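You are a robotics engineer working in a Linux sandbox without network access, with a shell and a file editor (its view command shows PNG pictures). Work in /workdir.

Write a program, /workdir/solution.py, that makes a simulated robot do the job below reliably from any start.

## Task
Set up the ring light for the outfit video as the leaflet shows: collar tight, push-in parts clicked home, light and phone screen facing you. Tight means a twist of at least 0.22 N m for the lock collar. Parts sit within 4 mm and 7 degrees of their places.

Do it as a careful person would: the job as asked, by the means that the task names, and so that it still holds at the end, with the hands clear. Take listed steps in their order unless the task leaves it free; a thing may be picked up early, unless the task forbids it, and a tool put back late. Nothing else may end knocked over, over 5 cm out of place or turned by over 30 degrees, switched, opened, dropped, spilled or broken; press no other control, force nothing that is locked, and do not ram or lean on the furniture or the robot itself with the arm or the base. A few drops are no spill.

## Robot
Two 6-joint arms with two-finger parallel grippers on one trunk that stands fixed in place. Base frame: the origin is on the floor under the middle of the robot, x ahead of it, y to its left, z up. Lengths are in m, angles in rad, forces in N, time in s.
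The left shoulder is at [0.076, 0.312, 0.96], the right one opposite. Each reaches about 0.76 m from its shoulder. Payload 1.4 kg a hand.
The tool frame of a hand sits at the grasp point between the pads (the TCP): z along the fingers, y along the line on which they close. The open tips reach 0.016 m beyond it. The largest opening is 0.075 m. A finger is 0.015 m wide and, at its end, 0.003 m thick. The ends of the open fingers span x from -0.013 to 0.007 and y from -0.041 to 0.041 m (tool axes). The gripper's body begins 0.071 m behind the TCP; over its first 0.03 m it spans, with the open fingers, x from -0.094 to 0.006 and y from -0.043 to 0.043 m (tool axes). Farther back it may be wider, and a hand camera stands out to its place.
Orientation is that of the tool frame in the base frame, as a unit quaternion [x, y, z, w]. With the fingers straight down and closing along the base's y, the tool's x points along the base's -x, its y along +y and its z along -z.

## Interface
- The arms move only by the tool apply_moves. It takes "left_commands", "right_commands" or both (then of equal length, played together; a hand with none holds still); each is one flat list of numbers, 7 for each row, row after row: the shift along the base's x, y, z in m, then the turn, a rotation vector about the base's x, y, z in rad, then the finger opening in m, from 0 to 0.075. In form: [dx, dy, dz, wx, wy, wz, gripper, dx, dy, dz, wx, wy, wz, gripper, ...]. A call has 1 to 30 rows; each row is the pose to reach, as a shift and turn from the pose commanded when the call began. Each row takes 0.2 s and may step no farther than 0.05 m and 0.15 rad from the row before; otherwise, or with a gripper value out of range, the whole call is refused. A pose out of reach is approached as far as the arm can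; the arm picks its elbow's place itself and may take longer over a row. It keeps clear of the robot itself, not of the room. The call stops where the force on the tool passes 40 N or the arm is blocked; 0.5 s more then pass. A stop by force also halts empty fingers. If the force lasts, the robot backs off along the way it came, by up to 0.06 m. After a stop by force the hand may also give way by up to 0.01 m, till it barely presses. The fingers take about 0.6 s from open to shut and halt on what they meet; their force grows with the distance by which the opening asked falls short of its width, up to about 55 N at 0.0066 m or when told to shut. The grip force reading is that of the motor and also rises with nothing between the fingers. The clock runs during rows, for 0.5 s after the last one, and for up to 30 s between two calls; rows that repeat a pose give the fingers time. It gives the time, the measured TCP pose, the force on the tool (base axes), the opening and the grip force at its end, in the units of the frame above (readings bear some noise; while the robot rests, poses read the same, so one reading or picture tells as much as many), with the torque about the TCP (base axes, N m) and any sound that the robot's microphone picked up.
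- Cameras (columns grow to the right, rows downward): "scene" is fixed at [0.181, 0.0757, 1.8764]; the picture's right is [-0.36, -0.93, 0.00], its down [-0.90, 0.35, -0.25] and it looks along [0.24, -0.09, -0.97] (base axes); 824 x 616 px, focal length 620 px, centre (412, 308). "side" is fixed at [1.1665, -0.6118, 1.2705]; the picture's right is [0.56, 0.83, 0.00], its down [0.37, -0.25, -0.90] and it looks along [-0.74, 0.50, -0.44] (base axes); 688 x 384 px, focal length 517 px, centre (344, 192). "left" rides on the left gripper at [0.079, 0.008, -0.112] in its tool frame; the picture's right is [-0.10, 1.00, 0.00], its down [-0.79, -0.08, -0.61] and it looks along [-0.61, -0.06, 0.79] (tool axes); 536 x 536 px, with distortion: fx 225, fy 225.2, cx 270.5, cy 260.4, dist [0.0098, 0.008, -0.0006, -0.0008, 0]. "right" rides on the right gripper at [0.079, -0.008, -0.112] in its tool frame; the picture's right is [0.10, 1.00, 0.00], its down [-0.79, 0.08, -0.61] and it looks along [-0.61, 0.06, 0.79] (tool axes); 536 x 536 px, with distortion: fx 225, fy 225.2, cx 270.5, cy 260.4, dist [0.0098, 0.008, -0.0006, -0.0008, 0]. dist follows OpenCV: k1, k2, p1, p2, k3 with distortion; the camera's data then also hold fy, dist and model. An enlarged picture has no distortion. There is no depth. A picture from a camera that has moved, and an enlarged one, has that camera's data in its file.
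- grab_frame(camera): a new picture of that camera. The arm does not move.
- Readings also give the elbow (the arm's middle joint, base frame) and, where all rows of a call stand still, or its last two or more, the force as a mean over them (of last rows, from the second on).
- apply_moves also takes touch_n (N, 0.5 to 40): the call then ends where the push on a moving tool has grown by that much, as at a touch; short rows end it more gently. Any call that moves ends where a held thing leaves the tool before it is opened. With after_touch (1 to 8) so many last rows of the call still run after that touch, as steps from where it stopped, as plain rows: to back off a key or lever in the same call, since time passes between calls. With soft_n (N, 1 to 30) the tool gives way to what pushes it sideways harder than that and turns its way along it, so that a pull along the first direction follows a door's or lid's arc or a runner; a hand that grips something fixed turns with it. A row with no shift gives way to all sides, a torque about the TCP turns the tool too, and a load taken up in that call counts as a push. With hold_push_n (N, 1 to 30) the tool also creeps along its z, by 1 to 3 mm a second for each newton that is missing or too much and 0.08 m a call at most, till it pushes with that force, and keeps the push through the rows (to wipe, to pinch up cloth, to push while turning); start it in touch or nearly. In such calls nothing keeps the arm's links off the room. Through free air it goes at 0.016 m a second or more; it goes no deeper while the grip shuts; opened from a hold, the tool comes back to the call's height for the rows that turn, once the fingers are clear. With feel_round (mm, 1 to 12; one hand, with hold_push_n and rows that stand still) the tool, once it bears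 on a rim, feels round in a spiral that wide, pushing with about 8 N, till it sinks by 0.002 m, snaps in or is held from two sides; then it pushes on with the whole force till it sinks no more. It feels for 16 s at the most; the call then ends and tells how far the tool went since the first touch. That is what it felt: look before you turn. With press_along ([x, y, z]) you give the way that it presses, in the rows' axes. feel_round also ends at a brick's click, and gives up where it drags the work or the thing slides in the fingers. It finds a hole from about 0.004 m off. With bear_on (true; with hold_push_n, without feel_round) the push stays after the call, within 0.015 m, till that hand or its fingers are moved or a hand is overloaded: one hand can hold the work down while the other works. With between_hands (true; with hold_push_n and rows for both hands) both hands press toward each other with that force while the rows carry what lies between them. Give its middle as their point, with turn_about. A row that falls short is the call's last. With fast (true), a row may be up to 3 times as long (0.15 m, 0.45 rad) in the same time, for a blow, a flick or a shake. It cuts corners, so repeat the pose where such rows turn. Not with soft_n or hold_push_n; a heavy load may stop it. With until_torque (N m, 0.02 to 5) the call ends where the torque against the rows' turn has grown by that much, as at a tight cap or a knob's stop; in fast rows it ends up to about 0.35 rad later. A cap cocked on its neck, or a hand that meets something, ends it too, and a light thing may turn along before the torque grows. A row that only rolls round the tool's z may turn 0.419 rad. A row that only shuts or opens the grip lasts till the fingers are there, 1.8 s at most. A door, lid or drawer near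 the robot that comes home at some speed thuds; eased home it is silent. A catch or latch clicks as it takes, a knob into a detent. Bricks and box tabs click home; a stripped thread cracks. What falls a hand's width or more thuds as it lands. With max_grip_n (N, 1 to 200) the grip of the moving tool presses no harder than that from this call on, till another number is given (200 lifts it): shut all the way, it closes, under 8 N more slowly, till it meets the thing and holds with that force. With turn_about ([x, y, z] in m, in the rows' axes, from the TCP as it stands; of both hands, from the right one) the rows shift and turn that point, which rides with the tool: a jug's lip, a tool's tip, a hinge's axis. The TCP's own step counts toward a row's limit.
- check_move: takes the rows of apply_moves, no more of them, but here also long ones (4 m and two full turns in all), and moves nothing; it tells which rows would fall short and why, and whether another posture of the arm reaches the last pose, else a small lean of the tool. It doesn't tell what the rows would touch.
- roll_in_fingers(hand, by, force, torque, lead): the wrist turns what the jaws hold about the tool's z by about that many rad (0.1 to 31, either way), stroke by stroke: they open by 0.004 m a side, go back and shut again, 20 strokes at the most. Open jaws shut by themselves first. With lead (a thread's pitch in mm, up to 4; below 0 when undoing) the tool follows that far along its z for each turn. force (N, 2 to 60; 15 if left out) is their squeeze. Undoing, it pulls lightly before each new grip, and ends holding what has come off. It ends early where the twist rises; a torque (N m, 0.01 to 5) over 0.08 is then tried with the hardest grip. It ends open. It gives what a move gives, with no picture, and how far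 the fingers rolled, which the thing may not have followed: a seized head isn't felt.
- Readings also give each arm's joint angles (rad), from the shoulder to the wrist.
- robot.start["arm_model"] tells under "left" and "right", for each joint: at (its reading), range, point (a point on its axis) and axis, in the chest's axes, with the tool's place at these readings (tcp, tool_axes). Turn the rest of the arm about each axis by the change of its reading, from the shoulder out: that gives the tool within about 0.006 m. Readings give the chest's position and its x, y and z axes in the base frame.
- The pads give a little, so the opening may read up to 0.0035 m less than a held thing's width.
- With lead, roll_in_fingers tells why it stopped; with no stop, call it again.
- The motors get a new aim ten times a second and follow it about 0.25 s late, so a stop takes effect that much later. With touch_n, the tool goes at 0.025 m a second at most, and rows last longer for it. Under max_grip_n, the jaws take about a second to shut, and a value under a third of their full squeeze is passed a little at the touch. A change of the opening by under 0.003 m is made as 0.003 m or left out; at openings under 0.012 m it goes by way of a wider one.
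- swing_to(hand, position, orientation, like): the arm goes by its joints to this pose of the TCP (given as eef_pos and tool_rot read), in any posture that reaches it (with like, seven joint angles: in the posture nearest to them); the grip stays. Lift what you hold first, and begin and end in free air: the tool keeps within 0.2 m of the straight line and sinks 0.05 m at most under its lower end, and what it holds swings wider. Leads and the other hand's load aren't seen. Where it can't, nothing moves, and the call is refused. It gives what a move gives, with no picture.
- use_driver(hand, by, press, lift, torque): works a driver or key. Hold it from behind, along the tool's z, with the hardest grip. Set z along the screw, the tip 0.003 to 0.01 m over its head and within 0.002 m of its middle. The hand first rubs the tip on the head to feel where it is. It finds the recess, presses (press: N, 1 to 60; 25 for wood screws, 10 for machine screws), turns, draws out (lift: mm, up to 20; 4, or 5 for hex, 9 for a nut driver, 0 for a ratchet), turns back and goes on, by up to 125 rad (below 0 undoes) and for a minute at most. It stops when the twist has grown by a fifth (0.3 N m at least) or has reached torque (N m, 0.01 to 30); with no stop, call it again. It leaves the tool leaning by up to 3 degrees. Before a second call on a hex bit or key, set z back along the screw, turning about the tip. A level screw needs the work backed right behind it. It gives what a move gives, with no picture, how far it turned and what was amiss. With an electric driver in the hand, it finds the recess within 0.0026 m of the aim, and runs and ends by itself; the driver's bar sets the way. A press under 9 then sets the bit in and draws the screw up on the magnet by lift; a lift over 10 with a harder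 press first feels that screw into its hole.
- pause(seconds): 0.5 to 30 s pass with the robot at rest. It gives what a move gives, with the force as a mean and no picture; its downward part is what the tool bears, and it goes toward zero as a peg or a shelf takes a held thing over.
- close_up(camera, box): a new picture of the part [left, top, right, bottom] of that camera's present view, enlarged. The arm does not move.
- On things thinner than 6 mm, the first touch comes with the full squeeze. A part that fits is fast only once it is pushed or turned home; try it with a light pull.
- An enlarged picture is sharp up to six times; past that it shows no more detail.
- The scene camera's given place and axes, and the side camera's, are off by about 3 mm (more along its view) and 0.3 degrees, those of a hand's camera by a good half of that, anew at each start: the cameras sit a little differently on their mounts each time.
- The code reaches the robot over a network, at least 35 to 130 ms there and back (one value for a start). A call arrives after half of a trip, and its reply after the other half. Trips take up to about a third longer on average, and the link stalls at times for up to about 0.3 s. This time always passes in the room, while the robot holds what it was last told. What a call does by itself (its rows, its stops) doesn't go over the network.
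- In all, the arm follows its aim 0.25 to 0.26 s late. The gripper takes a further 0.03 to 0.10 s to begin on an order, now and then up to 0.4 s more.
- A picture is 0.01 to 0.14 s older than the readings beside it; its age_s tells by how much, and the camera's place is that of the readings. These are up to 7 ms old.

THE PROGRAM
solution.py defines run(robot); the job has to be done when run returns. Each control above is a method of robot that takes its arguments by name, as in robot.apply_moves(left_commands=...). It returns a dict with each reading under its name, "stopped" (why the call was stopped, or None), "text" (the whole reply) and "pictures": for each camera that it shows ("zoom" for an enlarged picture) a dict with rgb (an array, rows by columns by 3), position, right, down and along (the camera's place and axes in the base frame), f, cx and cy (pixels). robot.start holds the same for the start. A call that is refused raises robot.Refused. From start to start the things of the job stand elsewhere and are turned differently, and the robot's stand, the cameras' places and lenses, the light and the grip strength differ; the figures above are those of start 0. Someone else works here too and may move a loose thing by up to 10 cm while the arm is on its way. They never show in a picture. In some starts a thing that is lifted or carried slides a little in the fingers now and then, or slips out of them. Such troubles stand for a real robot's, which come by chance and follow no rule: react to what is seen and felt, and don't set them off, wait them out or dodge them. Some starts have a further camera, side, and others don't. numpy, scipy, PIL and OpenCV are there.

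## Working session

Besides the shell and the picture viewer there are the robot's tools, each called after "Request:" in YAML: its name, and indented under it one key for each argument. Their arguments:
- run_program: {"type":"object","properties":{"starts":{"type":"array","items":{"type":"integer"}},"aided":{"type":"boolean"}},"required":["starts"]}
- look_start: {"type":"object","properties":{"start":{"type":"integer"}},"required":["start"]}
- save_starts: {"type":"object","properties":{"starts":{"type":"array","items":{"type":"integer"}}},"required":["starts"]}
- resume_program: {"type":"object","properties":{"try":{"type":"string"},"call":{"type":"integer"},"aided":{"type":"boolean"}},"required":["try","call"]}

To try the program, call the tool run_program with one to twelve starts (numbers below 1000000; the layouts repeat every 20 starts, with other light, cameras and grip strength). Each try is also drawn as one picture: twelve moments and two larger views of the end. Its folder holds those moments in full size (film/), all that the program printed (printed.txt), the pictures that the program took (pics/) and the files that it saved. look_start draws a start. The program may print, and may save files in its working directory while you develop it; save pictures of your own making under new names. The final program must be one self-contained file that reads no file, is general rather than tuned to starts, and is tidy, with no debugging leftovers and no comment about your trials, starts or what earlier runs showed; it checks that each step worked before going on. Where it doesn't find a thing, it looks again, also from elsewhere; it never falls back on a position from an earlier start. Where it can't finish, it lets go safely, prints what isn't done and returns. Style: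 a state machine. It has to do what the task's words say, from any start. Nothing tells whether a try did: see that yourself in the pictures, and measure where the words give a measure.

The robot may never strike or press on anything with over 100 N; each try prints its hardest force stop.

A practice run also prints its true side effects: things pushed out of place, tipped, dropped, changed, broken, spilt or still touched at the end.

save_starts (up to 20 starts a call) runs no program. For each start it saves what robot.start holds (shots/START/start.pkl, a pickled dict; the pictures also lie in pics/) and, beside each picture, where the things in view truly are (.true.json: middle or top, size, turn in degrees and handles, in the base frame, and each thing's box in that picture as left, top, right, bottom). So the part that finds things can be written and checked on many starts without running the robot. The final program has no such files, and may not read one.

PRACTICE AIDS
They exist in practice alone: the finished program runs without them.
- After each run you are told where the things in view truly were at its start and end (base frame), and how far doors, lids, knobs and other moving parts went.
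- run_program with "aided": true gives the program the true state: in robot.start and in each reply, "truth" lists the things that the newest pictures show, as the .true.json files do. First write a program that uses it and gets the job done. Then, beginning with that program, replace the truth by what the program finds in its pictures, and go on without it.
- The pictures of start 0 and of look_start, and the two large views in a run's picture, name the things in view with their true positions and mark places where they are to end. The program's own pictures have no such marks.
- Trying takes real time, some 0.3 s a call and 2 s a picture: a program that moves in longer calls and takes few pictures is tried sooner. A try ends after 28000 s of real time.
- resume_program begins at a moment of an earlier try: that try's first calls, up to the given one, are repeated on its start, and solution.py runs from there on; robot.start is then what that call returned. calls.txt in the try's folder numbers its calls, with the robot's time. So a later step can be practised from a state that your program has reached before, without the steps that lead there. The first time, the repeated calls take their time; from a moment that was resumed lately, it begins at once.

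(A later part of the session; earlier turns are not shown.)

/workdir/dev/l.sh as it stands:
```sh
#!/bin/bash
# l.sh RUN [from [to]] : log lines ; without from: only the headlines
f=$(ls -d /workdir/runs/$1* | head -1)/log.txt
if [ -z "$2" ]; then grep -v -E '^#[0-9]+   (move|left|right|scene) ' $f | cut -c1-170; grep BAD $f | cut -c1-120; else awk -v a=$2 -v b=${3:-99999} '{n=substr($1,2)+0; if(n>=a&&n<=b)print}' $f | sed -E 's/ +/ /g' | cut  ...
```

```bash
cd /workdir; cat src/d_arm.py; cat src/h_work.py
```

```text
# ---------------------------------------------------------------------------------------------------------------------
# One arm: its readings, its true pose, and rows that allow for its soft, sticky joints

GRAVITY = 9.81
LINK_MASSES = ((1, (0, 0, .13), 1.2), (2, (-.05, 0, .12), 1.), (3, (.03, 0, .06), .45), (4, (0, 0, .02), .35),
               (5, (0, 0, .03), .6))
WOBBLE = np.array([2.5, 3., 3., 3., 3., 3.]) * MM
USUAL_ERRORS = np.r_[np.zeros(12), -2, 0, 0, 0, -1, -.7, 1.5, .7, 5] * MM
ERROR_SPREAD = np.r_[WOBBLE, [.008] * 3, [.05] * 3, [.001] * 6, .0015, .0015, .005]
BACKLASH = .004
NO_WRENCH = np.zeros(6)
JOINT_CHOICES = np.array(list(itertools.product((0, 1), repeat=6)))


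def camera_pose(picture):
    left, _, right = np.linalg.svd(np.c_[picture['right'], picture['down'], picture['along']])
    T = shift(np.array(picture['position'], float))
    T[:3, :3] = left @ right
    return T


def wrench(force, at, torque=ORIGIN):
    """A force at a point, and a torque, as one wrench about the origin."""
    return np.r_[force, cross(np.asarray(at), np.asarray(force)) + torque]


class Arm:
    def __init__(self, world, side):
        start = world.robot.start
        self.world, self.side, self.sign = world, side, 1 if side == 'left' else -1
        self.shoulder = np.array(start['chest position']) + [.06, .3 * self.sign, 0]
        self.parent = Frame(world.state, None, shift(self.shoulder), [.01] * 3 + [.008] * 3)
        self.errors = USUAL_ERRORS.copy()
        self.play, self.drag, self.band = np.zeros(6), np.zeros(6), DEAD_BAND.copy()
        self.held, self.weight, self.held_width, self.in_step = None, 0., 0., False
        self.q = None
        self.read(start)
        self.aim, self.opening = self.q.copy(), OPEN
        world.state.join(self, ERROR_SPREAD)
        picture = start['pictures'][side]
        self.mount = inv(self.tool(self.q)) @ camera_pose(picture)
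        self.camera = Frame(world.state, self, self.mount, [.0017] * 3 + [.003] * 3)
        self.camera.name, self.camera.picture = side, picture
        self.home = np.array([.75 * self.sign, -.25, 1.5, 1.4, 0, 0])

    def tool(self, q):
        return link_poses(shift(self.shoulder), q)[-1]

    def parked(self):
        return abs(self.q - self.home).max() < .1

    def holds_on(self):
        return self.width > self.held_width / 2

    def read(self, reply):
        a = reply[self.side + '_joint angles']
        self.note_angles(np.array([a[0], a[1], a[3], a[4], a[5] - PI / 2, a[6]]) * [-self.sign, 1, 1, 1, -self.sign, -self.sign])
        self.width = reply[self.side + '_width']
        self.force, self.torque = np.array(reply[self.side + '_ft_force']), np.array(reply[self.side + '_ft_torque'])

    def read_camera(self, picture):
        """A picture's pose tells the joint angles at its own time, and more finely."""
        miss = untwist(camera_pose(picture) @ inv(self.tool(self.q) @ self.mount))
        twists = joint_twists(shift(self.shoulder), self.q)
        self.note_angles(self.q + np.linalg.solve(twists.T @ twists + 1e-4 * np.eye(6), twists.T @ miss))

    def note_angles(self, q):
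        if self.q is not None:
            self.play = np.clip(self.play + (q - self.q) / BACKLASH, -1, 1)
        self.q, self.known = q, {}
        self.effects = self.error_effects(q, self.play)

    def error_effects(self, q, play):
        """How wobble, offsets, backlash and sag take the joints from their readings."""
        links = link_poses(np.eye(4), q)
        reaches = [(k, mass, apply(links[k], np.array(centre))) for k, centre, mass in LINK_MASSES]
        loads = [GRAVITY * sum(mass * cross(links[j][:3, 1], at - links[j][:3, 3]) @ -UP for k, mass, at in reaches if k >= j)
                 for j in (1, 2, 3)]
        return np.c_[np.eye(6), np.eye(6), np.diag(play), np.eye(6)[:, 1:4] * loads]

    def angles(self):
        return self.q + self.effects @ self.errors

    def links(self):
        if 'links' not in self.known:
            self.known['links'] = self.true_links(self.q)
        return self.known['links']

    def pose(self):
        return self.links()[-1]

    def twists(self):
        if 'twists' not in self.known:
            self.known['twists'] = joint_twists(self.parent.local, self.angles()) @ self.effects
        return self.known['twists']

    def correct(self, step):
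        self.errors, self.known = self.errors + step, {}

    def solve(self, T):
        """The readings at which the tool truly has these poses."""
        return joint_angles(self.parent.local, T) - self.effects @ self.errors

    def true_links(self, q):
        return link_poses(self.parent.local, q + self.effects @ self.errors)

    def body(self, links, opening):
        """Its convex pieces with their poses."""
        return [(hand_hulls(opening), links[-1])] + [(hulls, links[k]) for k, hulls in LIMBS.items()]

    def give(self, q, push):
        """How far the joints' springs yield under the load and a wrench that the tool exerts."""
        true = q + self.effects @ self.errors
        if self.held:
            centre = apply(self.true_links(q)[-1] @ self.held.local, self.held.kind.shape.middle * [1, 1, .5])
            push = push + wrench(self.weight * UP, centre)
        return push @ joint_twists(self.parent.local, true) * COMPLIANCE

    def send(self, aims, openings, **options):
        """Command joint aims, row after row. Returns why the robot stopped, if it did."""
        todo = list(zip(aims, openings))
        while todo:
            origin = self.tool(self.aim)
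            rows, sent, last = [], [self.aim], np.zeros(6)
            while todo and len(rows) < 30 and norm(last[3:]) < 2.7:
                row = difference(self.tool(todo[0][0]), origin)
                if norm(row[:3] - last[:3]) > .049 or norm(row[3:] - last[3:]) > .147:
                    todo.insert(0, ((todo[0][0] + sent[-1]) / 2, todo[0][1]))
                    continue
                aim, self.opening = todo.pop(0)
                rows.append([*row, min(self.opening, OPEN)])
                sent.append(aim)
                last = row
            stopped = self.world.move(**{self.side + '_commands': np.ravel(rows).tolist()}, **options)
            self.aim = self.q.copy() if stopped else sent[-1]
            if stopped:
                self.slacken()
                return stopped
        return None

    def slacken(self, q=None):
        """Command outright the pose at which the arm rests (or that of q): stops and contacts leave the command unsure."""
        aim = (self.q if q is None else q) + self.give(self.q, NO_WRENCH)
        T, (a, b, c, d, e, f) = self.tool(aim), aim.tolist()
        self.drag, self.in_step = np.zeros(6), False
        with contextlib.suppress(self.world.robot.Refused):
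            self.world.note(self.world.robot.swing_to(
                hand=self.side, position=T[:3, 3].tolist(), orientation=Rotation.from_matrix(T[:3, :3]).as_quat().tolist(),
                like=[-self.sign * a, b, 0., c, d, PI / 2 - self.sign * e, -self.sign * f]))
            self.aim = aim
            return
        log('SWING REFUSED')

    def follow(self, path, opening=None, pushes=None, free=True, **options):
        """Take the joint readings through a path. Where it is not free, the hand touches something at its end."""
        start, dragged = self.q, self.drag
        aims, anchor, play = [], start.copy(), self.play
        for before, q, push in zip([start, *path], path, [NO_WRENCH] * len(path) if pushes is None else pushes):
            moving = abs(q - anchor) > .0008
            self.drag = np.where(moving, np.sign(q - anchor), self.drag)
            anchor = np.where(moving, q, anchor)
            play = np.clip(play + (q - before) / BACKLASH, -1, 1)
            aims.append(q + self.band * self.drag + self.give(q, push))
        stopped = self.send(aims, [self.opening if opening is None else opening] * len(aims), **options)
        self.play = np.where(abs(path - start).max(0) > 4 * BACKLASH, play, self.play)
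        self.note_angles(self.q)
        keep = np.exp(-abs(self.q - start).max() / .2)
        self.errors[:6] *= keep
        self.world.state.renew(slice(self.slot.start, self.slot.start + 6), WOBBLE, keep)
        if free and not stopped:
            if self.in_step and keep > .8 and self.q[2] > .85:
                overshoot = ((self.q - path[-1]) * self.drag * (self.drag * dragged < 0)).clip(-.006, .006)
                self.band = np.clip(self.band - .12 * overshoot, .5 * DEAD_BAND, 1.7 * DEAD_BAND)
            self.aim = self.q + self.band * self.drag + self.give(self.q, NO_WRENCH)
        self.in_step = free and not stopped
        return stopped

    def paced(self, path, pace):
        """Rows along a path of joint angles, easing in and out; pace is the longest step of the tool."""
        tools = self.tool(path)
        steps = np.maximum(norm(np.diff(tools[:, :3, 3], axis=0)), norm(np.diff(tools[:, :3, :3], axis=0)).max(1) / 3)
        marks = np.r_[0, np.cumsum(steps + 1e-9)]
        count = int(np.ceil(marks[-1] / pace)) + 2
        speeds = np.minimum(np.arange(1, count + 1), np.arange(count, 0, -1) - .3).clip(None, 2.)
        return np.stack([np.interp(np.cumsum(speeds) / speeds.sum() * marks[-1], marks, q) for q in path.T], 1)

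    def straight(self, T, start=None, count=9):
        """Joint readings along the straight way of the tool to T."""
        start = self.pose() if start is None else start
        way = difference(T, start)
        path = self.solve(np.array([twist(way * share, start[:3, 3]) @ start for share in np.linspace(0, 1, count)]))
        if (path[:, 2] < .25).any() or (np.minimum(path - LOWEST, HIGHEST - path) < -.03).any():
            raise Setback(f'the {self.side} arm cannot reach there')
        return path.clip(LOWEST, HIGHEST)

    def line(self, T, pace=.012, **options):
        return self.follow(self.paced(self.straight(T), pace), **options)

    def settle(self, T, across=.0012, upward=.0012, angle=.02, point=None, tries=3):
        """Bring the tool close to T, judged at a point that it carries, with only those joints that are worth the jolt."""
        tolerances = np.array([across, across, upward, angle, angle, angle])
        for _ in range(tries):
            at = self.pose()[:3, 3] if point is None else apply(self.pose(), point)
            miss = untwist(T @ inv(self.pose()), at) / tolerances
            effects = adjoint(shift(-at)) @ joint_twists(self.parent.local, self.angles()) / tolerances[:, None]
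            chosen = effects * JOINT_CHOICES[:, None]
            steps = np.linalg.pinv(chosen) @ miss
            left = norm(miss - steps @ effects.T) ** 2 + ((chosen * STICK_SLIP) ** 2).sum((1, 2))
            best = left.argmin()
            log('  settle', miss * tolerances * 1e3, JOINT_CHOICES[best], steps[best] * 1e3)
            if miss @ miss < max(1.3, left[best] + .4):
                break
            self.drag = np.where(abs(steps[best]) > .0008, self.drag, self.drag.clip(-.5, .5))
            self.follow(self.q + np.outer([.5, 1], steps[best]))

    def work_fingers(self, opening, **options):
        """Open or shut with the joints' springs slack."""
        self.drag = np.zeros(6)
        return self.send([self.q + self.give(self.q, NO_WRENCH)] * 3, [self.opening, opening, opening], **options)
# ---------------------------------------------------------------------------------------------------------------------
# Handling one part

PUSHES = (14., 20., 26., 32.)
FIRST_PUSH = 7.
LONGEST_LEAD = .105
BACK_LEAN = .06


@dataclass
class Seat:
    """Where a part goes on its host and how far it goes in. Without a click, it is home within the slack of that."""
    host: Thing
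    place: tuple
    depth: float
    clicks: bool = True
    slack: float = .0025
    backrest: bool = False

    def pose(self):
        return self.host.pose() @ shift(np.array(self.place) * MM)

    def offsets(self, part):
        """How far the part lies beside and above its place, and by what angle it is off."""
        T = inv(self.pose()) @ part.pose()
        angle = np.arccos(min(T[2, 2], 1)) if part.kind.round else min(norm(untwist(T @ spin)[3:]) for spin in part.kind.symmetries)
        return norm(T[:2, 3]), T[2, 3], angle

    def holds(self, part):
        aside, height, tilt = self.offsets(part)
        return aside < .004 and height < self.depth - .0005 and tilt < .2

    def lean(self, part):
        """How far the part leans toward the back."""
        return self.pose()[:3, 1] @ part.pose()[:3, 2]


class Hands:
    def __init__(self, world):
        self.world = world

    def calibrate(self, thing):
        """Learn both arms' errors by looking at a thing from several sides."""
        world = self.world
        for arm in world.arms:
            postures = []

            def unlike_before(ways, q):
                return sum(3 * np.exp(-((q - earlier)[:, 3:] ** 2).sum(1)) for earlier in postures) + .5 * ways[:, 2]

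            for distance in (.32, .26, .22):
                q = world.vantage(arm, thing.middle(), distance, unlike_before)
                if q is not None:
                    world.travel(arm, q)
                    world.look(arm.camera, thing)
                    postures.append(q)
            world.park(arm)

    def grip(self, thing, leg):
        """Go to the thing by sight and grip it."""
        world, arm = self.world, leg.arm
        planned = thing.pose()

        def grip():
            thing.spin_toward(planned[:3, 0])
            return thing.pose() @ leg.grip

        world.park(world.other(arm))
        world.travel(arm, arm.solve(backed(grip(), STAND_OFF)), jaw_room(leg.width))
        for distance, drift in ((STAND_OFF, 3), (.022, .7)):
            if distance < STAND_OFF:
                arm.line(backed(grip(), distance), .016)
            thing.loosen([drift, drift, .5], np.array([1, 1, 2]) * min(1, .03 / thing.shape.radius))
            if not world.look(arm.camera, thing):
                raise Setback(f'the {thing.name} is not where it was')
        arm.line(grip(), .008)
        arm.settle(grip())
        arm.work_fingers(0., max_grip_n=thing.kind.squeeze)
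        if not -thing.kind.squash - .006 - .04 * abs(leg.skew) < arm.width - leg.width < .005:
            arm.work_fingers(jaw_room(max(leg.width, arm.width)))
            raise Setback(f'the fingers missed the {thing.name}')
        thing.hang_on(arm)
        if leg.skew:
            swing = np.r_[ORIGIN, UP * leg.skew / 2]
            thing.put(twist(swing, arm.pose()[:3, 3]) @ thing.pose(), 2, 1, arm)
            thing.allow(swing, arm.pose()[:3, 3])
        arm.held, arm.weight, arm.held_width = thing, thing.kind.mass * GRAVITY, arm.width
        thing.loosen([1.5, 2, 1], [2, 3, 3], arm.pose(), arm.pose()[:3, 3])
        if thing.kind.thin and leg.width < .01:
            thing.tie(arm, arm.pose() @ inv(leg.grip), [np.inf, .5, np.inf], [.4, np.inf, .4], arm.pose(), arm.pose()[:3, 3])

    def take(self, thing, leg):
        self.grip(thing, leg)
        leg.arm.line(raised(leg.arm.pose(), LIFT), .01)
        self.check_hold(leg.arm)

    def check_hold(self, arm, host=None, focus=None):
        """See how the held thing lies in the fingers now, and where it is against its host."""
        world, thing = self.world, arm.held
        thing.loosen([1, .2, 1], [.3, 2, .3], arm.pose(), arm.pose()[:3, 3])
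        seen = world.look(arm.camera, *filter(None, (host, thing)), focus=focus) if arm.holds_on() else []
        if thing not in seen and not self.find_in_hand(arm):
            raise Setback(f'the {thing.name} is not in the fingers')
        if host and host not in seen and not (world.look(arm.camera, host, host.parent or host) or host in self.side_look(arm, host, thing)):
            raise Setback(f'the {host.name} is not where it was')

    def find_in_hand(self, arm):
        """Look for the held thing as if it had slid or swung a good way in the fingers, with the other hand too if need be."""
        arm.held.loosen([5, 1, 5], [3, 12, 3], arm.pose(), arm.pose()[:3, 3])
        return arm.holds_on() and bool(self.world.look(arm.camera, arm.held) or self.side_look(arm, arm.held))

    def side_look(self, arm, *things):
        """Look at things by this hand with the other hand's camera. Returns those that were seen."""
        watcher = self.watcher(arm, arm.held.middle())
        seen = self.world.look(watcher.camera, *things) if watcher else []
        self.world.park(self.world.other(arm))
        return seen

    def second_look(self, thing, host):
        """Look at a part on its host from somewhere else. Returns whether it was seen."""
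        thing.jolt(1.5)
        arm = self.world.visit(thing.middle(), .16 + thing.shape.radius / 2, lambda ways, _: 3 * (ways[:, 2] + .6) ** 2)
        return bool(arm) and thing in self.world.look(arm.camera, host, thing)

    def get_clear(self, arm):
        """After a setback: note what the hand has lost, and lift it or draw it back from the work."""
        world, thing = self.world, arm.held
        if thing and (thing.kind is BASE or not arm.holds_on()):
            thing.hang_on(None)
            arm.held, thing.known = None, thing.kind is BASE
        if not arm.held and arm.opening < arm.width + .008:
            arm.work_fingers(jaw_room(max(arm.width, .02)))
        if world.arm_gap(arm, arm.q, world.obstacles(arm), enough=.03) < .02:
            with contextlib.suppress(Setback):
                arm.line(raised(arm.pose(), .05) if arm.held else backed(arm.pose(), STAND_OFF), .01)
        if arm.held:
            self.find_in_hand(arm)

    def tool_for(self, arm, T):
        """The tool pose that brings the held thing to T."""
        return T @ inv(arm.held.local)

    def let_go(self, arm, seat=None):
        """Open the fingers and draw the hand back. What is loose before a backrest is nudged onto that, or it might topple."""
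        thing, width = arm.held, arm.width
        thing.hang_on(seat and seat.host)
        arm.held = None
        arm.slacken()
        if seat and seat.backrest and width < .02:
            T = seat.pose()
            way = (BACK_LEAN - seat.lean(thing)) * (arm.pose()[2, 3] - T[2, 3])
            arm.work_fingers(width + .006)
            with contextlib.suppress(Setback):
                arm.line(shift(T[:3, 1] * (way + .003)) @ arm.pose(), .003, free=False)
            arm.slacken()
            thing.put(T, 1.5, 1.5, seat.host)
        arm.work_fingers(jaw_room(width + thing.kind.squash))
        thing.loosen(1, 2 * min(1., .03 / thing.shape.radius))
        arm.line(backed(arm.pose(), STAND_OFF), .01)

    def set_down(self, arm, T):
        """Put the held thing down at T."""
        world, thing = self.world, arm.held
        world.travel(arm, arm.solve(self.tool_for(arm, raised(T, LIFT))), pace=.024)
        thing.loosen([1, .2, 1], [.3, 2, .3], arm.pose(), arm.pose()[:3, 3])
        if not world.look(arm.camera, thing):
            self.find_in_hand(arm)
        arm.line(self.tool_for(arm, raised(T, .008)), .008)
        arm.line(self.tool_for(arm, raised(T, -.004)), .003, free=False)
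        self.let_go(arm)
        thing.loosen(2, 3)
        if not world.look(arm.camera, thing):
            raise Setback(f'the {thing.name} did not stay where it was put')

    def put_away(self, thing):
        """Put a held thing down wherever its present grip allows."""
        places, costs = free_places(self.world, thing, thing.kind.rests, np.arange(12) * PI / 6, 2)
        leg = Planner(self.world, thing, places, LIFT, costs).leg()
        self.set_down(leg.arm, places[leg.goal])

    def relay(self, thing, leg, T):
        """Move a thing to T; from a skewed grip, in which it may have swung round, to wherever it can then be put."""
        self.take(thing, leg)
        if leg.skew:
            self.put_away(thing)
        else:
            self.set_down(leg.arm, T)

    def line_up(self, arm, seat, spin, careful):
        """Bring the held part just over its seat by sight, with the other hand's camera too if one view leaves doubt."""
        world, thing = self.world, arm.held

        def tool(height):
            ahead = seat.backrest * np.interp(height, (.004, .03), (0, .025))
            return self.tool_for(arm, seat.pose() @ shift([0, -ahead, seat.depth + height]) @ spin)

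        def focus():
            return np.r_[world.corners(thing), apply(seat.pose() @ spin, thing.shape.hulls.corners)]

        def settle(height, across):
            arm.settle(tool(height), across, .002, .015, thing.local[:3, 3])

        world.travel(arm, arm.solve(tool(.03)), pace=.024)
        seat.host.loosen([.5, .5, .1], [.1, .1, .2])
        self.check_hold(arm, seat.host)
        if world.gap([(hand_hulls(arm.width), tool(-seat.depth))], world.obstacles(arm, [thing])) < GRAZE - .002:
            raise Setback(f'the hand has no room to seat the {thing.name}')
        arm.line(tool(.01), .006)
        settle(.01, .0015)
        self.check_hold(arm, seat.host, focus=focus())
        doubt = world.doubt(thing, seat.host, thing.pose()[:3, 3])
        log('DOUBT', doubt * 1e3)
        watcher = self.watcher(arm, raised(seat.pose(), seat.depth)[:3, 3]) if careful or thing.kind.thin or doubt > .0011 else None
        if watcher:
            world.look(watcher.camera, seat.host, thing, focus=focus())
        arm.line(tool(.004), .005)
        world.look(arm.camera, seat.host, thing, focus=focus())
        if watcher:
            world.look(watcher.camera, seat.host, thing, focus=focus())
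            world.park(watcher)
        settle(.004, .0006)

    def watcher(self, arm, point):
        """Bring the other hand's camera to where it sees the point from the side. Returns that arm, if it got there."""
        world, other = self.world, self.world.other(arm)
        own = unit(point - arm.camera.pose()[:3, 3])
        q = world.vantage(other, point, .17, lambda ways, _: 5 * (ways @ own) ** 2 + 2 * ways[:, 2] ** 2)
        if q is None:
            return None
        world.travel(other, q)
        return other

    def height_over(self, thing, seat):
        return (inv(seat.pose()) @ thing.pose())[2, 3]

    def push(self, arm, point, way, forces, may_creep=False):
        """Press straight down through a point, harder and harder until a click is heard, then ease off.

        The force comes from a command that leads the hand. Where it may lead no farther, the robot can creep on by itself.
        """
        world, start = self.world, arm.pose()
        q, force = arm.solve(raised(start, -way)), 0.
        per_newton = arm.give(q, wrench(-UP, point)) - arm.give(q, NO_WRENCH)
        lead = difference(arm.tool(q + per_newton), arm.tool(q))
        most = LONGEST_LEAD / max(norm(lead[:3]), .3 * norm(lead[3:]))
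        arm.slacken()
        for wanted in forces:
            led, creeps = min(wanted, most), may_creep and wanted > most
            steps = [*np.linspace(force, led, 2 + int((led - force) / 3))[1:]] + [led] * (8 if creeps else 1)
            options = {'hold_push_n': min(wanted, 30.), 'press_along': [0, 0, -1]} if creeps else {}
            arm.drag = np.sign(per_newton)
            stopped = arm.follow([q] * len(steps), pushes=[wrench(-UP * f, point) for f in steps], free=False, **options)
            force, most = (0., .6 * led) if stopped else (led, most)
            moved = arm.pose()[:3, 3] - start[:3, 3]
            if world.clicked or norm(moved[:2]) > .012 or -moved[2] > way + .016 or wanted >= most and not may_creep:
                break
        arm.slacken(arm.solve(raised(start, max(moved[2] + .002, -way))))
        return world.clicked

    def insert(self, arm, seat, spin):
        """Lower the held part into its seat and push it home. Returns whether it clicked."""
        world, thing = self.world, arm.held
        for attempt in range(4):
            self.line_up(arm, seat, spin, attempt > 0)
            world.clicked = False
            arm.line(raised(arm.pose(), -self.height_over(thing, seat)), .003, free=False)
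            if world.clicked or self.push(arm, thing.pose()[:3, 3], self.height_over(thing, seat), [FIRST_PUSH]):
                return True
            self.check_hold(arm, seat.host)
            x, y, height = (inv(seat.pose()) @ thing.pose())[:3, 3]
            log('HEIGHT', difference(thing.pose(), seat.pose() @ spin) * 1e3)
            if np.hypot(x, y) < (.005 if height < seat.depth - .004 else .0016):
                if seat.clicks and self.push(arm, thing.pose()[:3, 3], height, PUSHES):
                    return True
                if height > seat.slack - .0005:
                    if not seat.clicks and self.push(arm, thing.pose()[:3, 3], height, PUSHES[:1]):
                        return True
                    self.check_hold(arm, seat.host)
                    height = self.height_over(thing, seat)
                    log('HEIGHT', difference(thing.pose(), seat.pose() @ spin) * 1e3)
                if height < (seat.depth - .0015 if seat.clicks else seat.slack):
                    return False
            arm.line(raised(arm.pose(), seat.depth - height + .012), .006)
        raise Setback(f'the {thing.name} does not go in')

    def press(self, thing, seat):
        """Take a part that sits in its seat anew, as nearly from above as can be, and push it home. Returns whether it clicked."""
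        leg = Planner(self.world, thing, [thing.pose()], seating=True, tilt_cost=12.).leg()
        self.grip(thing, leg)
        way = max(self.height_over(thing, seat), 0)
        clicked = self.push(leg.arm, thing.pose()[:3, 3], way, (FIRST_PUSH, *PUSHES)[:None if seat.clicks else 2], True)
        self.let_go(leg.arm, seat)
        return clicked, leg
```

```bash
cd /workdir/dev; ./l.sh 040_start57 | head -120; cat aid.py | head -120; cat x9.py
```

```text
#0 STATE survey battery t 0.0 wall 0
#6     spot base [496. -48. 738.] 0.83
#7       guises 0.54/0.64/0.34/1 0.54/0.64/0.34/1 0.54/0.69/0.39/1 0.54/0.69/0.39/1 0.52/0.21/-0.10/179 0.52/0.21/-0.10/179 0.46/0.30/-0.00/1
#10     spot crossbar [433. 213. 738.] 0.62
#11       guises 0.53/0.68/0.28/171 0.53/0.68/0.28/171 0.41/0.61/0.37/9 0.56/0.64/0.40/6 0.53/0.66/0.27/171 0.53/0.65/0.26/171 0.41/0.60/0.36/8
#11     spot battery [ 451. -210.  738.] 0.90
#12       guises 0.45/0.58/0.24/96 0.45/0.58/0.24/96 0.49/0.66/0.57/12 0.49/0.66/0.58/12 0.51/0.48/0.05/171 0.51/0.48/0.05/171 0.49/0.67/0.59/12
#12     spot second battery [ 580. -519.  738.] 0.83
#13       guises 0.50/0.42/0.04/94 0.48/0.48/0.05/160 0.50/0.57/0.14/170 0.48/0.67/0.55/16 0.50/0.58/0.15/170 0.50/0.58/0.14/170 0.48/0.69/0.58/16
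#13     spot remote [ 682. -402.  738.] 0.85
#14       guises 0.49/0.68/0.40/1 0.49/0.68/0.40/1 0.47/0.69/0.52/1 0.47/0.69/0.52/1 0.49/0.77/0.24/180 0.39/0.59/0.18/180 0.49/0.68/0.41/1
#14     spot collar [ 367. -327.  738.] 0.62
#15       guises 0.38/0.18/-0.16/88 0.43/0.23/-0.12/11 0.42/0.20/-0.11/94 0.42/0.20/-0.11/85 0.41/0.15/-0.21/98
#15     spot collar [ 730. -270.  738.] 0.53
#16       guises 0.32/0.23/-0.11/90 0.32/0.23/-0.11/90 0.34/0.72/0.37/156 0.34/0.72/0.45/24 0.34/0.74/0.38/155
#16     spot knob [ 367. -327.  738.] 0.65
#17       guises 0.46/0.31/-0.04/103 0.45/0.31/-0.04/91 0.46/0.60/0.25/174 0.46/0.76/0.50/0 0.46/0.53/0.16/174
#17     spot windshield [ 457. -429.  738.] 0.87
#18       guises 0.48/0.42/0.06/93 0.47/0.44/0.07/77 0.44/0.48/0.16/86 0.49/0.71/0.44/89 0.48/0.43/0.06/93
#18     spot microphone [ 718. -336.  738.] 0.62
#19       guises 0.42/0.27/-0.08/91 0.49/0.31/-0.04/86 0.37/0.34/-0.01/94 0.50/0.61/0.26/92 0.46/0.24/-0.12/87
#35 STATE place_base battery t 67.8 wall 113
#37       guises 0.43/0.60/0.20/176 0.43/0.61/0.21/176 0.47/0.69/0.78/1 0.47/0.69/0.78/2 0.43/0.62/0.22/178 0.43/0.62/0.21/178 0.47/0.70/0.81/2
#37 PLAN battery 0/1:r2>0 w 0.05 cpu0.2
#42   settle [ 0.06 -0.14  0.2  -2.23  1.1   0.28] [0 0 0 0 0 0] [0. 0. 0. 0. 0. 0.]
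#56 STATE place_base battery t 93.8 wall 147
#62   settle [ 1.11 -0.75  1.15  0.21 -3.66 -4.66] [0 0 0 1 0 0] [ 0.    0.    0.   -7.91  0.    0.  ]
#63   settle [-1.94  1.3  -2.   11.95 11.34 -4.25] [0 0 0 1 0 1] [ 0.   -0.   -0.   15.31  0.    3.94]
#64   settle [ 0.66 -0.28  0.26  0.39 -0.38 -0.7 ] [0 0 0 0 0 1] [0.   0.   0.   0.   0.   5.61]
#67 SLIDE miss [-9.05 28.56 29.4 ] tilt [-0.02  0.01  1.  ] z 0.73041690027625 False
#74 STATE survey battery t 127.4 wall 189
#87 STATE place_base battery t 127.4 wall 207
#92   settle [-0.24 -0.79 -0.83  1.87  2.69 -4.67] [0 0 0 0 0 1] [ 0.    0.    0.    0.    0.   -2.03]
#95 SLIDE miss [-6.33  9.07 68.7 ] tilt [-0.02 -0.    1.  ] z 0.7290584360054315 False
#97 SLIDE miss [ -7.13   6.65 241.33] tilt [-0.02 -0.01  1.  ] z 0.7282770248775149 False
#99 SLIDE miss [ -6.8    5.06 394.51] tilt [-0.01 -0.01  1.  ] z 0.7272130817903649 True
#106 STATE survey battery t 161.8 wall 252
#120     spot cradle [598. 165. 738.] 0.41
#121       guises 0.49/0.25/-0.10/97 0.49/0.28/-0.07/97 0.49/0.41/0.06/74 0.49/0.43/0.08/74 0.44/0.08/-0.27/105 0.45/0.14/-0.23/105 0.49/0.43/0.08/74
#121     spot cradle [928. 225. 738.] 0.29
#122       guises 0.55/0.17/-0.23/90 0.52/0.48/0.09/91 0.54/0.49/0.08/89 0.54/0.48/0.07/88 0.53/0.50/0.11/92
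#122     spot cradle [ 838. -306.  738.] 0.25
#123       guises 0.35/0.19/-0.14/89 0.30/0.21/-0.14/89 0.36/0.22/-0.13/94 0.31/0.27/-0.07/92 0.19/0.13/-0.23/85 0.19/0.13/-0.24/89 0.30/0.25/-0.10/93
#123       guises 0.49/0.40/0.03/121 0.52/0.38/0.05/45 0.51/0.46/0.11/137 0.49/0.49/0.12/139 0.56/0.35/0.02/36 0.52/0.40/0.09/33 0.50/0.45/0.10/138
#123       guises 0.56/0.25/-0.11/125 0.56/0.27/-0.09/125
#123     spot crossbar [469. 195. 738.] 0.67
#124       guises 0.53/0.69/0.29/168 0.55/0.60/0.36/12 0.41/0.62/0.38/11 0.55/0.63/0.38/11 0.53/0.66/0.18/172 0.53/0.69/0.29/168 0.41/0.63/0.38/11
#124     spot battery [ 622. -540.  738.] 0.86
#125       guises 0.49/0.64/0.20/176 0.44/0.53/0.21/92 0.40/0.52/0.22/91 0.47/0.72/0.70/3 0.49/0.64/0.20/176 0.49/0.64/0.20/176 0.47/0.71/0.69/3
#125     spot second battery [ 577. -339.  738.] 0.86
#126       guises 0.49/0.54/0.09/179 0.43/0.45/0.10/90 0.47/0.66/0.53/2 0.47/0.66/0.53/1 0.49/0.54/0.09/179 0.49/0.53/0.09/179 0.47/0.67/0.55/1
#126     spot remote [ 814. -375.  738.] 0.85
#127       guises 0.50/0.70/0.42/1 0.50/0.71/0.42/1 0.48/0.71/0.53/1 0.48/0.72/0.54/1 0.50/0.76/0.23/179 0.39/0.57/0.17/179 0.50/0.71/0.42/1
#127     spot collar [ 844. -237.  738.] 0.63
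#128       guises 0.31/0.24/-0.11/90 0.31/0.25/-0.10/90 0.32/0.67/0.30/162 0.32/0.66/0.38/18 0.32/0.68/0.32/162
#128     spot collar [463. 417. 738.] 0.38
#129       guises 0.41/0.15/-0.20/88 0.47/0.15/-0.20/85 0.47/0.15/-0.19/95 0.43/0.16/-0.19/91 0.43/0.17/-0.18/86
#129     spot collar [640. 465. 738.] 0.35
#130       guises 0.07/0.15/-0.20/87 0.18/0.20/-0.15/92 0.16/0.21/-0.14/86 0.39/0.22/-0.13/88 0.39/0.12/-0.23/93
#130       guises 0.32/0.69/0.38/19 0.32/0.69/0.38/19 0.32/0.69/0.38/19 0.32/0.69/0.38/19 0.32/0.68/0.29/161
#130       guises 0.48/0.17/-0.18/115 0.49/0.20/-0.16/117 0.49/0.20/-0.14/68 0.50/0.20/-0.14/63 0.49/0.14/-0.21/109
#130     spot windshield [ 598. -438.  738.] 0.89
#131       guises 0.47/0.36/0.02/92 0.48/0.45/0.10/92 0.49/0.73/0.59/89 0.49/0.73/0.59/89 0.48/0.45/0.10/92
#131     spot microphone [ 820. -303.  738.] 0.81
#132       guises 0.50/0.33/-0.02/93 0.50/0.38/0.03/86 0.49/0.38/0.04/94 0.52/0.62/0.26/92 0.48/0.24/-0.13/89
#133 STATE place_base battery t 161.8 wall 317
#138   settle [-0.95  0.32 -1.75  2.77  7.26  3.19] [0 0 0 1 0 0] [ 0.   -0.    0.    8.34  0.    0.  ]
#139   settle [-0.   -0.36 -1.76 -1.12 -0.07  4.04] [0 0 0 1 0 1] [0.   0.   0.   4.71 0.   2.28]
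#142 SLIDE miss [-5.33  2.45 46.25] tilt [-0.01  0.01  1.  ] z 0.7289751398119548 False
#144 SLIDE miss [  1.35  -4.97 -47.82] tilt [-0.02 -0.    1.  ] z 0.7291310140805015 False
#146 SLIDE miss [ 2.03 -2.46 48.37] tilt [-0.02 -0.    1.  ] z 0.7283394540436362 False
#148 SLIDE miss [-10.65  19.9  277.25] tilt [-0.01 -0.01  1.  ] z 0.7275736280847661 False
#149 SAYS ['stopped in row 6 (left hand): the arm was blocked; the commanded pose is now the measured one']
#158 STATE survey battery t 223.8 wall 370
#171 STATE place_base battery t 223.8 wall 387
#176   settle [-1.04 -1.45 -0.69  0.05 -0.44 -1.07] [0 0 0 1 1 1] [ 0.   -0.    0.    7.    4.93  3.6 ]
#177   settle [-0.78 -1.1  -1.21  1.26  0.1  -0.47] [1 0 0 1 1 0] [-4.1  -0.    0.    5.02 -8.52  0.  ]
#178   settle [-1.01 -0.46 -0.57  0.58 -2.4  -0.99] [0 0 0 1 0 1] [ 0.    0.   -0.    5.39  0.    3.55]
#181 SLIDE miss [ -6.69  10.13 193.3 ] tilt [-0.   -0.01  1.  ] z 0.7295074469539492 False
#183 SLIDE miss [-16.05  -6.08 424.59] tilt [-0.   -0.02  1.  ] z 0.7288565724419481 False
#190 STATE survey battery t 257.1 wall 432
#204     spot cradle [619. 183. 738.] 0.43
#205       guises 0.49/0.18/-0.17/92 0.49/0.40/0.05/73 0.49/0.41/0.05/73 0.51/0.42/0.06/98 0.46/0.16/-0.19/85 0.45/0.18/-0.19/92 0.51/0.39/0.04/98
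#205     spot cradle [ 883. -264.  738.] 0.24
#206       guises 0.41/0.21/-0.15/89 0.41/0.21/-0.15/91 0.44/0.24/-0.11/92 0.41/0.27/-0.08/90 0.37/0.15/-0.23/83 0.37/0.16/-0.20/83 0.43/0.27/-0.08/90
#206       guises 0.52/0.39/0.01/139 0.51/0.38/0.04/56 0.53/0.41/0.05/135 0.51/0.47/0.11/134 0.50/0.30/-0.04/49 0.53/0.21/-0.13/50 0.50/0.49/0.11/138
#206       guises 0.35/0.30/-0.04/53 0.41/0.31/-0.03/61 0.40/0.32/-0.02/61 0.34/0.39/0.02/134 0.34/0.38/0.04/46 0.34/0.25/-0.06/45 0.34/0.33/-0.03/135
#206     spot second battery [ 640. -318.  738.] 0.88
#207       guises 0.48/0.40/0.03/93 0.42/0.45/0.12/90 0.49/0.59/0.15/178 0.48/0.69/0.66/1 0.49/0.59/0.15/178 0.49/0.60/0.15/178 0.48/0.70/0.67/1
#207     spot remote [ 880. -333.  738.] 0.86
#208       guises 0.50/0.70/0.41/1 0.50/0.70/0.41/1 0.50/0.71/0.52/1 0.50/0.71/0.53/1 0.50/0.75/0.22/179 0.39/0.55/0.15/179 0.50/0.70/0.41/1
#208     spot collar [463. 417. 738.] 0.41
#209       guises 0.47/0.15/-0.20/94 0.14/0.16/-0.19/86 0.14/0.16/-0.19/94 0.36/0.17/-0.19/91 0.36/0.17/-0.18/89
#209     spot collar [550. 405. 738.] 0.39
#210       guises 0.24/0.21/-0.14/94 0.24/0.22/-0.13/86 0.45/0.25/-0.09/97 0.45/0.26/-0.09/83 0.45/0.26/-0.09/97
#210     spot collar [640. 465. 738.] 0.34
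#211       guises 0.07/0.15/-0.20/92 0.07/0.15/-0.20/85 0.17/0.19/-0.16/94 0.17/0.20/-0.15/86 0.17/0.20/-0.15/95
#211     spot collar [406. 483. 738.] 0.32
#212       guises 0.17/0.15/-0.20/92 0.17/0.17/-0.18/90 0.16/0.18/-0.17/91 0.16/0.19/-0.16/89 0.13/0.21/-0.14/93
#212       guises 0.46/0.16/-0.18/67 0.50/0.20/-0.16/115 0.51/0.21/-0.14/63 0.40/0.22/-0.13/69 0.46/0.18/-0.17/105
#212       guises 0.43/0.22/-0.12/67 0.46/0.24/-0.11/66 0.47/0.21/-0.10/108 0.47/0.21/-0.10/71 0.47/0.16/-0.19/109
#212     spot windshield [ 670. -414.  738.] 0.88
#213       guises 0.47/0.44/0.09/92 0.47/0.44/0.09/92 0.49/0.72/0.57/89 0.49/0.72/0.58/89 0.47/0.44/0.09/92
#213     spot microphone [ 865. -261.  738.] 0.78
#214       guises 0.48/0.28/-0.07/91 0.47/0.31/-0.04/96 0.49/0.36/0.01/88 0.51/0.59/0.23/92 0.49/0.23/-0.13/88
#214 STATE search battery t 257.1 wall 480
#216     spot collar [ 724. -393.  738.] 0.26
#217       guises 0.36/0.16/-0.19/93 0.36/0.16/-0.19/92 0.36/0.16/-0.19/86 0.36/0.27/-0.03/10 0.35/0.28/-0.11/165
#217     spot collar [ 715. -414.  738.] 0.21
#218       guises 0.40/0.04/-0.31/94 0.40/0.05/-0.30/85 0.40/0.04/-0.30/96
#218     spot collar [ 649. -399.  738.] 0.21
#219     spot collar [ 460. -249.  738.] 0.21
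#220       guises 0.34/0.13/-0.20/93 0.30/0.16/-0.20/83 0.29/0.22/-0.14/78 0.29/0.22/-0.14/102 0.28/0.24/-0.11/72
#220       guises 0.36/0.26/-0.05/22 0.35/0.27/-0.04/22 0.35/0.29/-0.02/18 0.35/0.29/-0.01/17 0.35/0.31/-0.09/163
#220       guises 0.35/0.28/-0.15/23 0.39/0.14/-0.13/22 0.35/0.31/-0.05/146 0.38/0.18/-0.02/26
#222     spot collar [ 889. -201.  738.] 0.74
#223       guises 0.29/0.21/-0.14/93 0.31/0.28/-0.11/178 0.28/0.27/-0.04/91 0.31/0.28/-0.00/3 0.31/0.28/-0.10/178
#223       guises 0.28/0.46/0.14/28 0.28/0.47/0.15/28 0.28/0.49/0.17/28 0.28/0.49/0.17/28 0.28/0.50/0.12/152
#225     spot collar [ 883. -210.  738.] 0.74
#226       guises 0.33/0.16/-0.19/76 0.34/0.16/-0.19/103 0.33/0.30/-0.09/172 0.33/0.30/0.01/8 0.33/0.31/-0.08/171
from sol import *
import pickle,time,sys,os,traceback,io
np.set_printoptions(precision=2,suppress=True,linewidth=190)
TRUE={'base':'light stand base','battery':'battery pack','remote':'shutter remote','knob':'dimmer knob','collar':'lock collar','microphone':'microphone','windshield':'microphone windshield','cradle':'phone cradle','ring':'ring light','phone':'phone','crossbar':'crossbar','board':'beige felt board','light':'ring light'}
LIVE=[None]
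def log(*a):
    s=' '.join(str(x) for x in a)
    if LIVE[0] is None: print(s)
    else:
        with open('log.txt','a') as f: f.write(f'#{LIVE[0].n} {s}\n')
class Rec:
    def __init__(s,robot,n=0):
        s.robot=robot;s.start=robot.start;s.Refused=getattr(robot,'Refused',Exception);s.n=n;s.last=robot.start;s.truth=robot.start.get('truth',[]);s.moved=robot.start;LIVE[0]=s
    def __getattr__(s,name):
        if name.startswith('__') or name=='robot': raise AttributeError(name)
        f=getattr(s.robot,name)
        def call(**kw):
            r=f(**kw);s.n+=1;s.last=r
            if r.get('truth'): s.truth=r['truth']
            if name=='close_up' and ('heard' in r['text'] or r.get('heard')): log('SAYS in picture',r.get('heard'),r['text'][-200:])
            if name!='close_up' and name!='grab_frame':
                s.moved=r
                with open('raw.txt','a') as g: g.write(f'#{s.n} {name} '+' | '.join(l for l in r['text'].split('\n') if not l.startswith(('truth','chest')))+'\n')
                extra=[l for l in r['text'].split('\n') if l and not l.startswith(('left','right','clock','chest','truth','stops so far'))]
                if extra: log('SAYS',extra)
            return r
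        return call
def _names():
    N={}
    for k,v in globals().items():
        if isinstance(v,(type,Kind,Hulls)) and getattr(v,'__module__',None)==World.__module__: N[id(v)]=k
        if isinstance(v,Kind): N[id(v.shape)]=k+'.shape'
    return N
def snap(obj,fn):
    N=_names()
    class P(pickle.Pickler):
        def persistent_id(s,o):
            if isinstance(o,Rec): return 'ROBOT'
            if isinstance(o,np.ndarray) and o.dtype=='u1' and o.ndim==3: return 'np.zeros(%s,"u1")'%(o.shape,)
            return N.get(id(o))
    os.makedirs('snap',exist_ok=True)
    with open('snap/'+fn+'.pkl','wb') as f: P(f).dump(obj)
def unsnap(fn,robot=None):
    class U(pickle.Unpickler):
        def persistent_load(s,k): return robot if k=='ROBOT' else eval(k,globals())
    return U(open(fn,'rb')).load()
def overlay(view,*fits,size=None):
    im=np.ascontiguousarray((255*(view.rgb/255.)**.7).astype('u1'))
    for f in fits:
        if isinstance(f,Outline): uv,sure=f.pixels,None
        elif f is None: continue
        else: uv,sure=view.project(apply(f.T,f.outline.points))[0],f.sure
        for i,u in enumerate(uv[::2]):
            c=(255,255,0) if sure is None else (0,255,0) if sure[2*i]>.4 else (255,0,255)
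            cv2.circle(im,tuple(((u-.5)*16).astype(int)),13,c,-1,cv2.LINE_AA,4)
    return im
def true_of(w,thing):
    c=[o for o in getattr(w.robot,'truth',[]) if o['name']==TRUE.get(thing.name.split()[-1])]
    return min(c,key=lambda o:norm(np.array(o['centre'])-thing.middle())) if c else None
_sight=World.sight;_fit=World.fit
def _f(self,view,thing):
    self.lastfit=_fit(self,view,thing);return self.lastfit
def _s(self,view,thing,*a,**k):
    n=getattr(self.robot,'n',0);tag=f'{n:04d}_{thing.name.replace(" ","_")}'
    if LIVE[0]: snap((self,thing,view.camera,view.f,view.centre),'s'+tag)
    T0=thing.pose();C0=view.camera.pose();t=time.process_time();r=_sight(self,view,thing,*a,**k);f=self.__dict__.pop('lastfit')
    o=true_of(self,thing);d=untwist(f.T@inv(T0),f.about) if f else np.zeros(6)
    log(' ',view.camera.name,thing.name,('ok ' if r else 'BAD')+(' q%.2f s%.0f n%d'%(f.quality,f.surprise,f.outline.count) if f else ''),'moved',(d[:3]*1e3).round(1),'%.1fdeg'%np.degrees(norm(d[3:])),
          *(('err',((thing.middle()-o['centre'])*1e3).round(1)) if o else ()),'cpu%.1f'%(time.process_time()-t))
    if LIVE[0]:
        os.makedirs('fit',exist_ok=True);T=view.T;view.T=C0
        im=overlay(view,*([f] if r else [Outline(view,thing.shape,T0),f]));view.T=T
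        cv2.putText(im,f'#{n} {view.camera.name} {thing.name} '+('%.2f'%f.quality if f else ''),(4,20),0,.7,(255,255,0),2);cv2.imwrite(f'fit/{tag}.jpg',im[:,:,::-1],[cv2.IMWRITE_JPEG_QUALITY,85])
    return r
World.sight=_s;World.fit=_f
_follow=Arm.follow
def _fo(self,path,opening=None,pushes=None,free=True,**o):
    before=(self.q.copy(),self.aim.copy(),self.drag.copy());r=_follow(self,path,opening,pushes,free,**o)
    if LIVE[0]:
        with open('moves.pkl','ab') as f: pickle.dump((LIVE[0].n,self.side,free and not r,*before,np.array(path),self.q.copy(),self.drag.copy()),f)
    d=difference(self.true_links(path[-1])[-1],self.pose())
    log('  move',self.side,len(path),sys._getframe(1).f_code.co_name,sys._getframe(2).f_code.co_name,'at',(self.pose()[:3,3]*1e3).round(),'short',(d[:3]*1e3).round(1),'%.1fdeg'%np.degrees(norm(d[3:])),'F',self.force.round(),'w%.1f'%(self.width*1e3),*(('push',pushes[-1][:3].round()) if pushes is not None else ()),*((o,) if o else ()));return r
Arm.follow=_fo
def chain_text(P):
    s=''
    for a,c,b in P.chain:
        k=c%len(P.grips);tl=[np.degrees(np.arccos(np.clip(-(P.poses[i]@P.grips[k])[2,2],-1,1))) for i in (a,b)]
        s+='%s%.0f>%.0f%s,'%(P.arms[c//len(P.grips)].side[0],*tl,'~%.0f'%np.degrees(P.skews[k]) if P.skews[k] else '')
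    return '%.0f/%.0f:%s'%(P.costs[P.chain[0][:2]],P.price(P.chain),s[:-1]) if P.chain else 'none'
_solve=Planner.solve
def _p(self,*a,**k):
    t=time.process_time();r=_solve(self,*a,**k)
    log('PLAN',self.thing.name,chain_text(self),'w',self.widths[self.chain[0][1]%len(self.grips)] if self.chain else '','cpu%.1f'%(time.process_time()-t));return r
Planner.solve=_p
KINDS={'base':BASE,'battery':BATTERY,'remote':REMOTE,'knob':KNOB,'collar':COLLAR,'microphone':MICROPHONE,'windshield':WINDSHIELD,'cradle':CRADLE,'ring':RING,'phone':PHONE,'crossbar':CROSSBAR}
def seed(robot):
    """world with things found from the truth's rough places"""
    w=World(Rec(robot));tr=list(robot.start['truth'])
    for a in w.arms: a.follow(a.paced(np.linspace(a.q,a.home,12),.036))
    w.robot.grab_frame(camera='scene');tr=w.robot.truth;T={}
    ph=[o for o in tr if o['name']=='phone'][0]
    w.board.put(shift([*ph['centre'][:2],.729])@turn(2,np.radians(ph['yaw']))@shift([.345,.02,0]),[2,2,.5],[.05,.05,.5])
    B=w.board.pose();w.fixtures.append(Hulls(apply(B,np.array([(x,y,z) for x in(-.22,.2) for y,z in((.215,0),(.32,.26),(.34,.26),(.34,0))]))).cloud)
    for o in tr:
        if o['name']=='floral shorts': w.fixtures.append(Hulls(np.array([[*c[:2],z] for c in o['corners']+o['own_corners'] for z in(.72,o['top_z'])])).cloud)
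        n=[k for k,v in TRUE.items() if v==o['name'] and k!='board']
        if not n: continue
        n=n[0];k=KINDS[n];name='second battery' if n in T else n;t=T[name]=w.add(name,k);c=np.array(o['centre'])
        t.put(shift(c)@turn(2,np.radians(o['yaw']))@shift(-k.shape.middle),2,2 if o['tilt']<2 else 8)
        if o['tilt']>8:
            v=w.picture(w.scene,c+box(*[(-1,1)]*3)*k.shape.radius*1e3);t.put(recognise(w,v,k,c,.006,[(1,0,0)] if o['tilt']>60 and k.round else None)[0].T,3,6)
    for t in T.values(): w.look(w.scene,t)
    return w,T
def run(robot):
    if RESUME:
        A,name=unsnap(RESUME[0],Rec(robot,RESUME[1]));A.world.robot.moved=robot.start
        L=dict(A=A,name=name,w=A.world);exec(open('/workdir/dev/over.py').read(),globals(),L);name=L['name']
    else:
        A=Assembly(Rec(robot));name='survey'
    STOP=open('/workdir/dev/stop.txt').read().split()
    state=getattr(A,name);w=A.world;n=0;t0=time.time()
    while state and len(A.done)<int(STOP[0]):
        if state.__name__ not in('choose','tick_off'): snap((A,state.__name__),'r%04d_%s'%(w.robot.n,state.__name__));log('STATE',state.__name__,A.part.name if A.part else '','t',w.robot.moved.get('clock'),'wall %.0f'%(time.time()-t0))
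        try: state=state()
        except Exception as e:
            if not isinstance(e,Setback): log(traceback.format_exc());print(traceback.format_exc()[-600:]);return
            log('SETBACK',e,'in',[f.name for f in traceback.extract_tb(e.__traceback__)][1:]);print('SETBACK #%d'%w.robot.n,e);n+=1;A.setbacks+=1;state=A.recover
            if n>int(STOP[1]): return
    snap((A,'choose'),'r%04d_end'%w.robot.n);log('END wall %.0f'%(time.time()-t0))
```

```bash
cd /workdir/dev; grep -n "BASE\b\|def base_\|POST\b *=" ../src/b_shapes.py | head; sed -n '/^POST/,/^BASE = /p' ../src/b_shapes.py | head -90; grep "^#6[2-9] \|^#9[2-9] " ../runs/040_start57/log.txt | cut -c1-230; ls ../runs/040_start57/fit | head -80
```

```text
285:POST = (0, 45, 0)
291:BASE = Kind(Shape(
POST = (0, 45, 0)
BAYS = ((-92, -36, 0), (-24, -36, 0))
PIN = (42, -36, 0)
DOCK = (98, -36, 0)
SOCKET = 135.6

BASE = Kind(Shape(
#62   move left 6 line grip at [491. -98. 782.] short [ 1.1 -0.3  0.7] 0.3deg F [-3.  2.  2.] w47.1
#62   settle [ 1.11 -0.75  1.15  0.21 -3.66 -4.66] [0 0 0 1 0 0] [ 0.    0.    0.   -7.91  0.    0.  ]
#63   move left 2 settle grip at [ 494. -100.  785.] short [-2.2  1.1 -2.3] 0.7deg F [-1.  0.  1.] w47.1
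#63   settle [-1.94  1.3  -2.   11.95 11.34 -4.25] [0 0 0 1 0 1] [ 0.   -0.   -0.   15.31  0.    3.94]
#64   move left 2 settle grip at [492. -98. 783.] short [0.8 0.  0.3] 0.3deg F [-2.  2.  2.] w47.1
#64   settle [ 0.66 -0.28  0.26  0.39 -0.38 -0.7 ] [0 0 0 0 0 1] [0.   0.   0.   0.   0.   5.61]
#66   move left 6 drag slide at [ 505. -152.  782.] short [28.6 10.5 -2.9] 5.4deg F [-20.  13.   5.] w30.9 push [ 6. -7. -0.]
#67   left base ok  q0.68 s1 n497 moved [-5.   1.4  0.5] 5.3deg err [ 3.4 -2.9  1.9] cpu0.2
#67 SLIDE miss [-9.05 28.56 29.4 ] tilt [-0.02  0.01  1.  ] z 0.73041690027625 False
#92   move left 6 line grip at [ 499. -154.  782.] short [-0.  -0.2 -1.1] 0.3deg F [-3.  4.  1.] w45.9
#92   settle [-0.24 -0.79 -0.83  1.87  2.69 -4.67] [0 0 0 0 0 1] [ 0.    0.    0.    0.    0.   -2.03]
#94   move left 6 drag slide at [ 536. -152.  783.] short [10.2  7.4 -3.8] 2.5deg F [-4. -2.  2.] w30.0 push [ 5.  0. -0.]
#95   left base ok  q0.72 s0 n509 moved [1.4 1.6 0.8] 3.4deg err [ 3.4 -1.8  1.5] cpu0.3
#95 SLIDE miss [-6.33  9.07 68.7 ] tilt [-0.02 -0.    1.  ] z 0.7290584360054315 False
#96   move left 6 drag slide at [ 565. -147.  783.] short [25.9 20.  -2.5] 7.7deg F [-9.  2.  2.] w31.2 push [ 4.  2. -0.]
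#97   left base ok  q0.72 s1 n494 moved [6.6 2.6 0.3] 8.0deg err [ 2.6 -1.2  0.8] cpu0.3
#97 SLIDE miss [ -7.13   6.65 241.33] tilt [-0.02 -0.01  1.  ] z 0.7282770248775149 False
#98   move left 6 drag slide at [ 593. -134.  781.] short [32.8 36.1 -1.2] 10.2deg F [-15.   2.   6.] w34.8 push [ 4.  3. -0.]
#99   left base ok  q0.72 s1 n470 moved [ 5.4  5.9 -1.1] 10.4deg err [ 2.4  1.1 -1.3] cpu0.3
#99 SLIDE miss [ -6.8    5.06 394.51] tilt [-0.01 -0.01  1.  ] z 0.7272130817903649 True
0003_board.jpg
0004_board.jpg
0005_board.jpg
0007_base.jpg
0008_ring_light.jpg
0009_phone.jpg
0010_cradle.jpg
0011_crossbar.jpg
0012_battery.jpg
0013_second_battery.jpg
0014_remote.jpg
0016_collar.jpg
0017_knob.jpg
0018_windshield.jpg
0019_microphone.jpg
0021_base.jpg
0023_base.jpg
0025_base.jpg
0028_base.jpg
0030_base.jpg
0032_base.jpg
0037_battery.jpg
0039_battery.jpg
0041_battery.jpg
0045_battery.jpg
0047_battery.jpg
0053_battery.jpg
0055_battery.jpg
0059_base.jpg
0061_base.jpg
0067_base.jpg
0071_base.jpg
0073_board.jpg
0074_board.jpg
0075_base.jpg
0076_ring_light.jpg
0077_phone.jpg
0078_cradle.jpg
0079_crossbar.jpg
0080_battery.jpg
0081_second_battery.jpg
0082_remote.jpg
0083_collar.jpg
0084_knob.jpg
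0085_windshield.jpg
0086_microphone.jpg
0089_base.jpg
0091_base.jpg
0095_base.jpg
0097_base.jpg
0099_base.jpg
0103_base.jpg
0105_board.jpg
0106_board.jpg
0107_base.jpg
0108_ring_light.jpg
0109_phone.jpg
0110_cradle.jpg
0111_crossbar.jpg
0112_battery.jpg
0113_second_battery.jpg
0114_remote.jpg
0115_collar.jpg
0116_knob.jpg
0117_windshield.jpg
0118_microphone.jpg
0120_cradle.jpg
0123_cradle.jpg
0124_crossbar.jpg
0125_battery.jpg
0126_second_battery.jpg
0127_remote.jpg
0130_collar.jpg
0131_windshield.jpg
0132_microphone.jpg
0135_base.jpg
0137_base.jpg
0142_base.jpg
0144_base.jpg
0146_base.jpg
```

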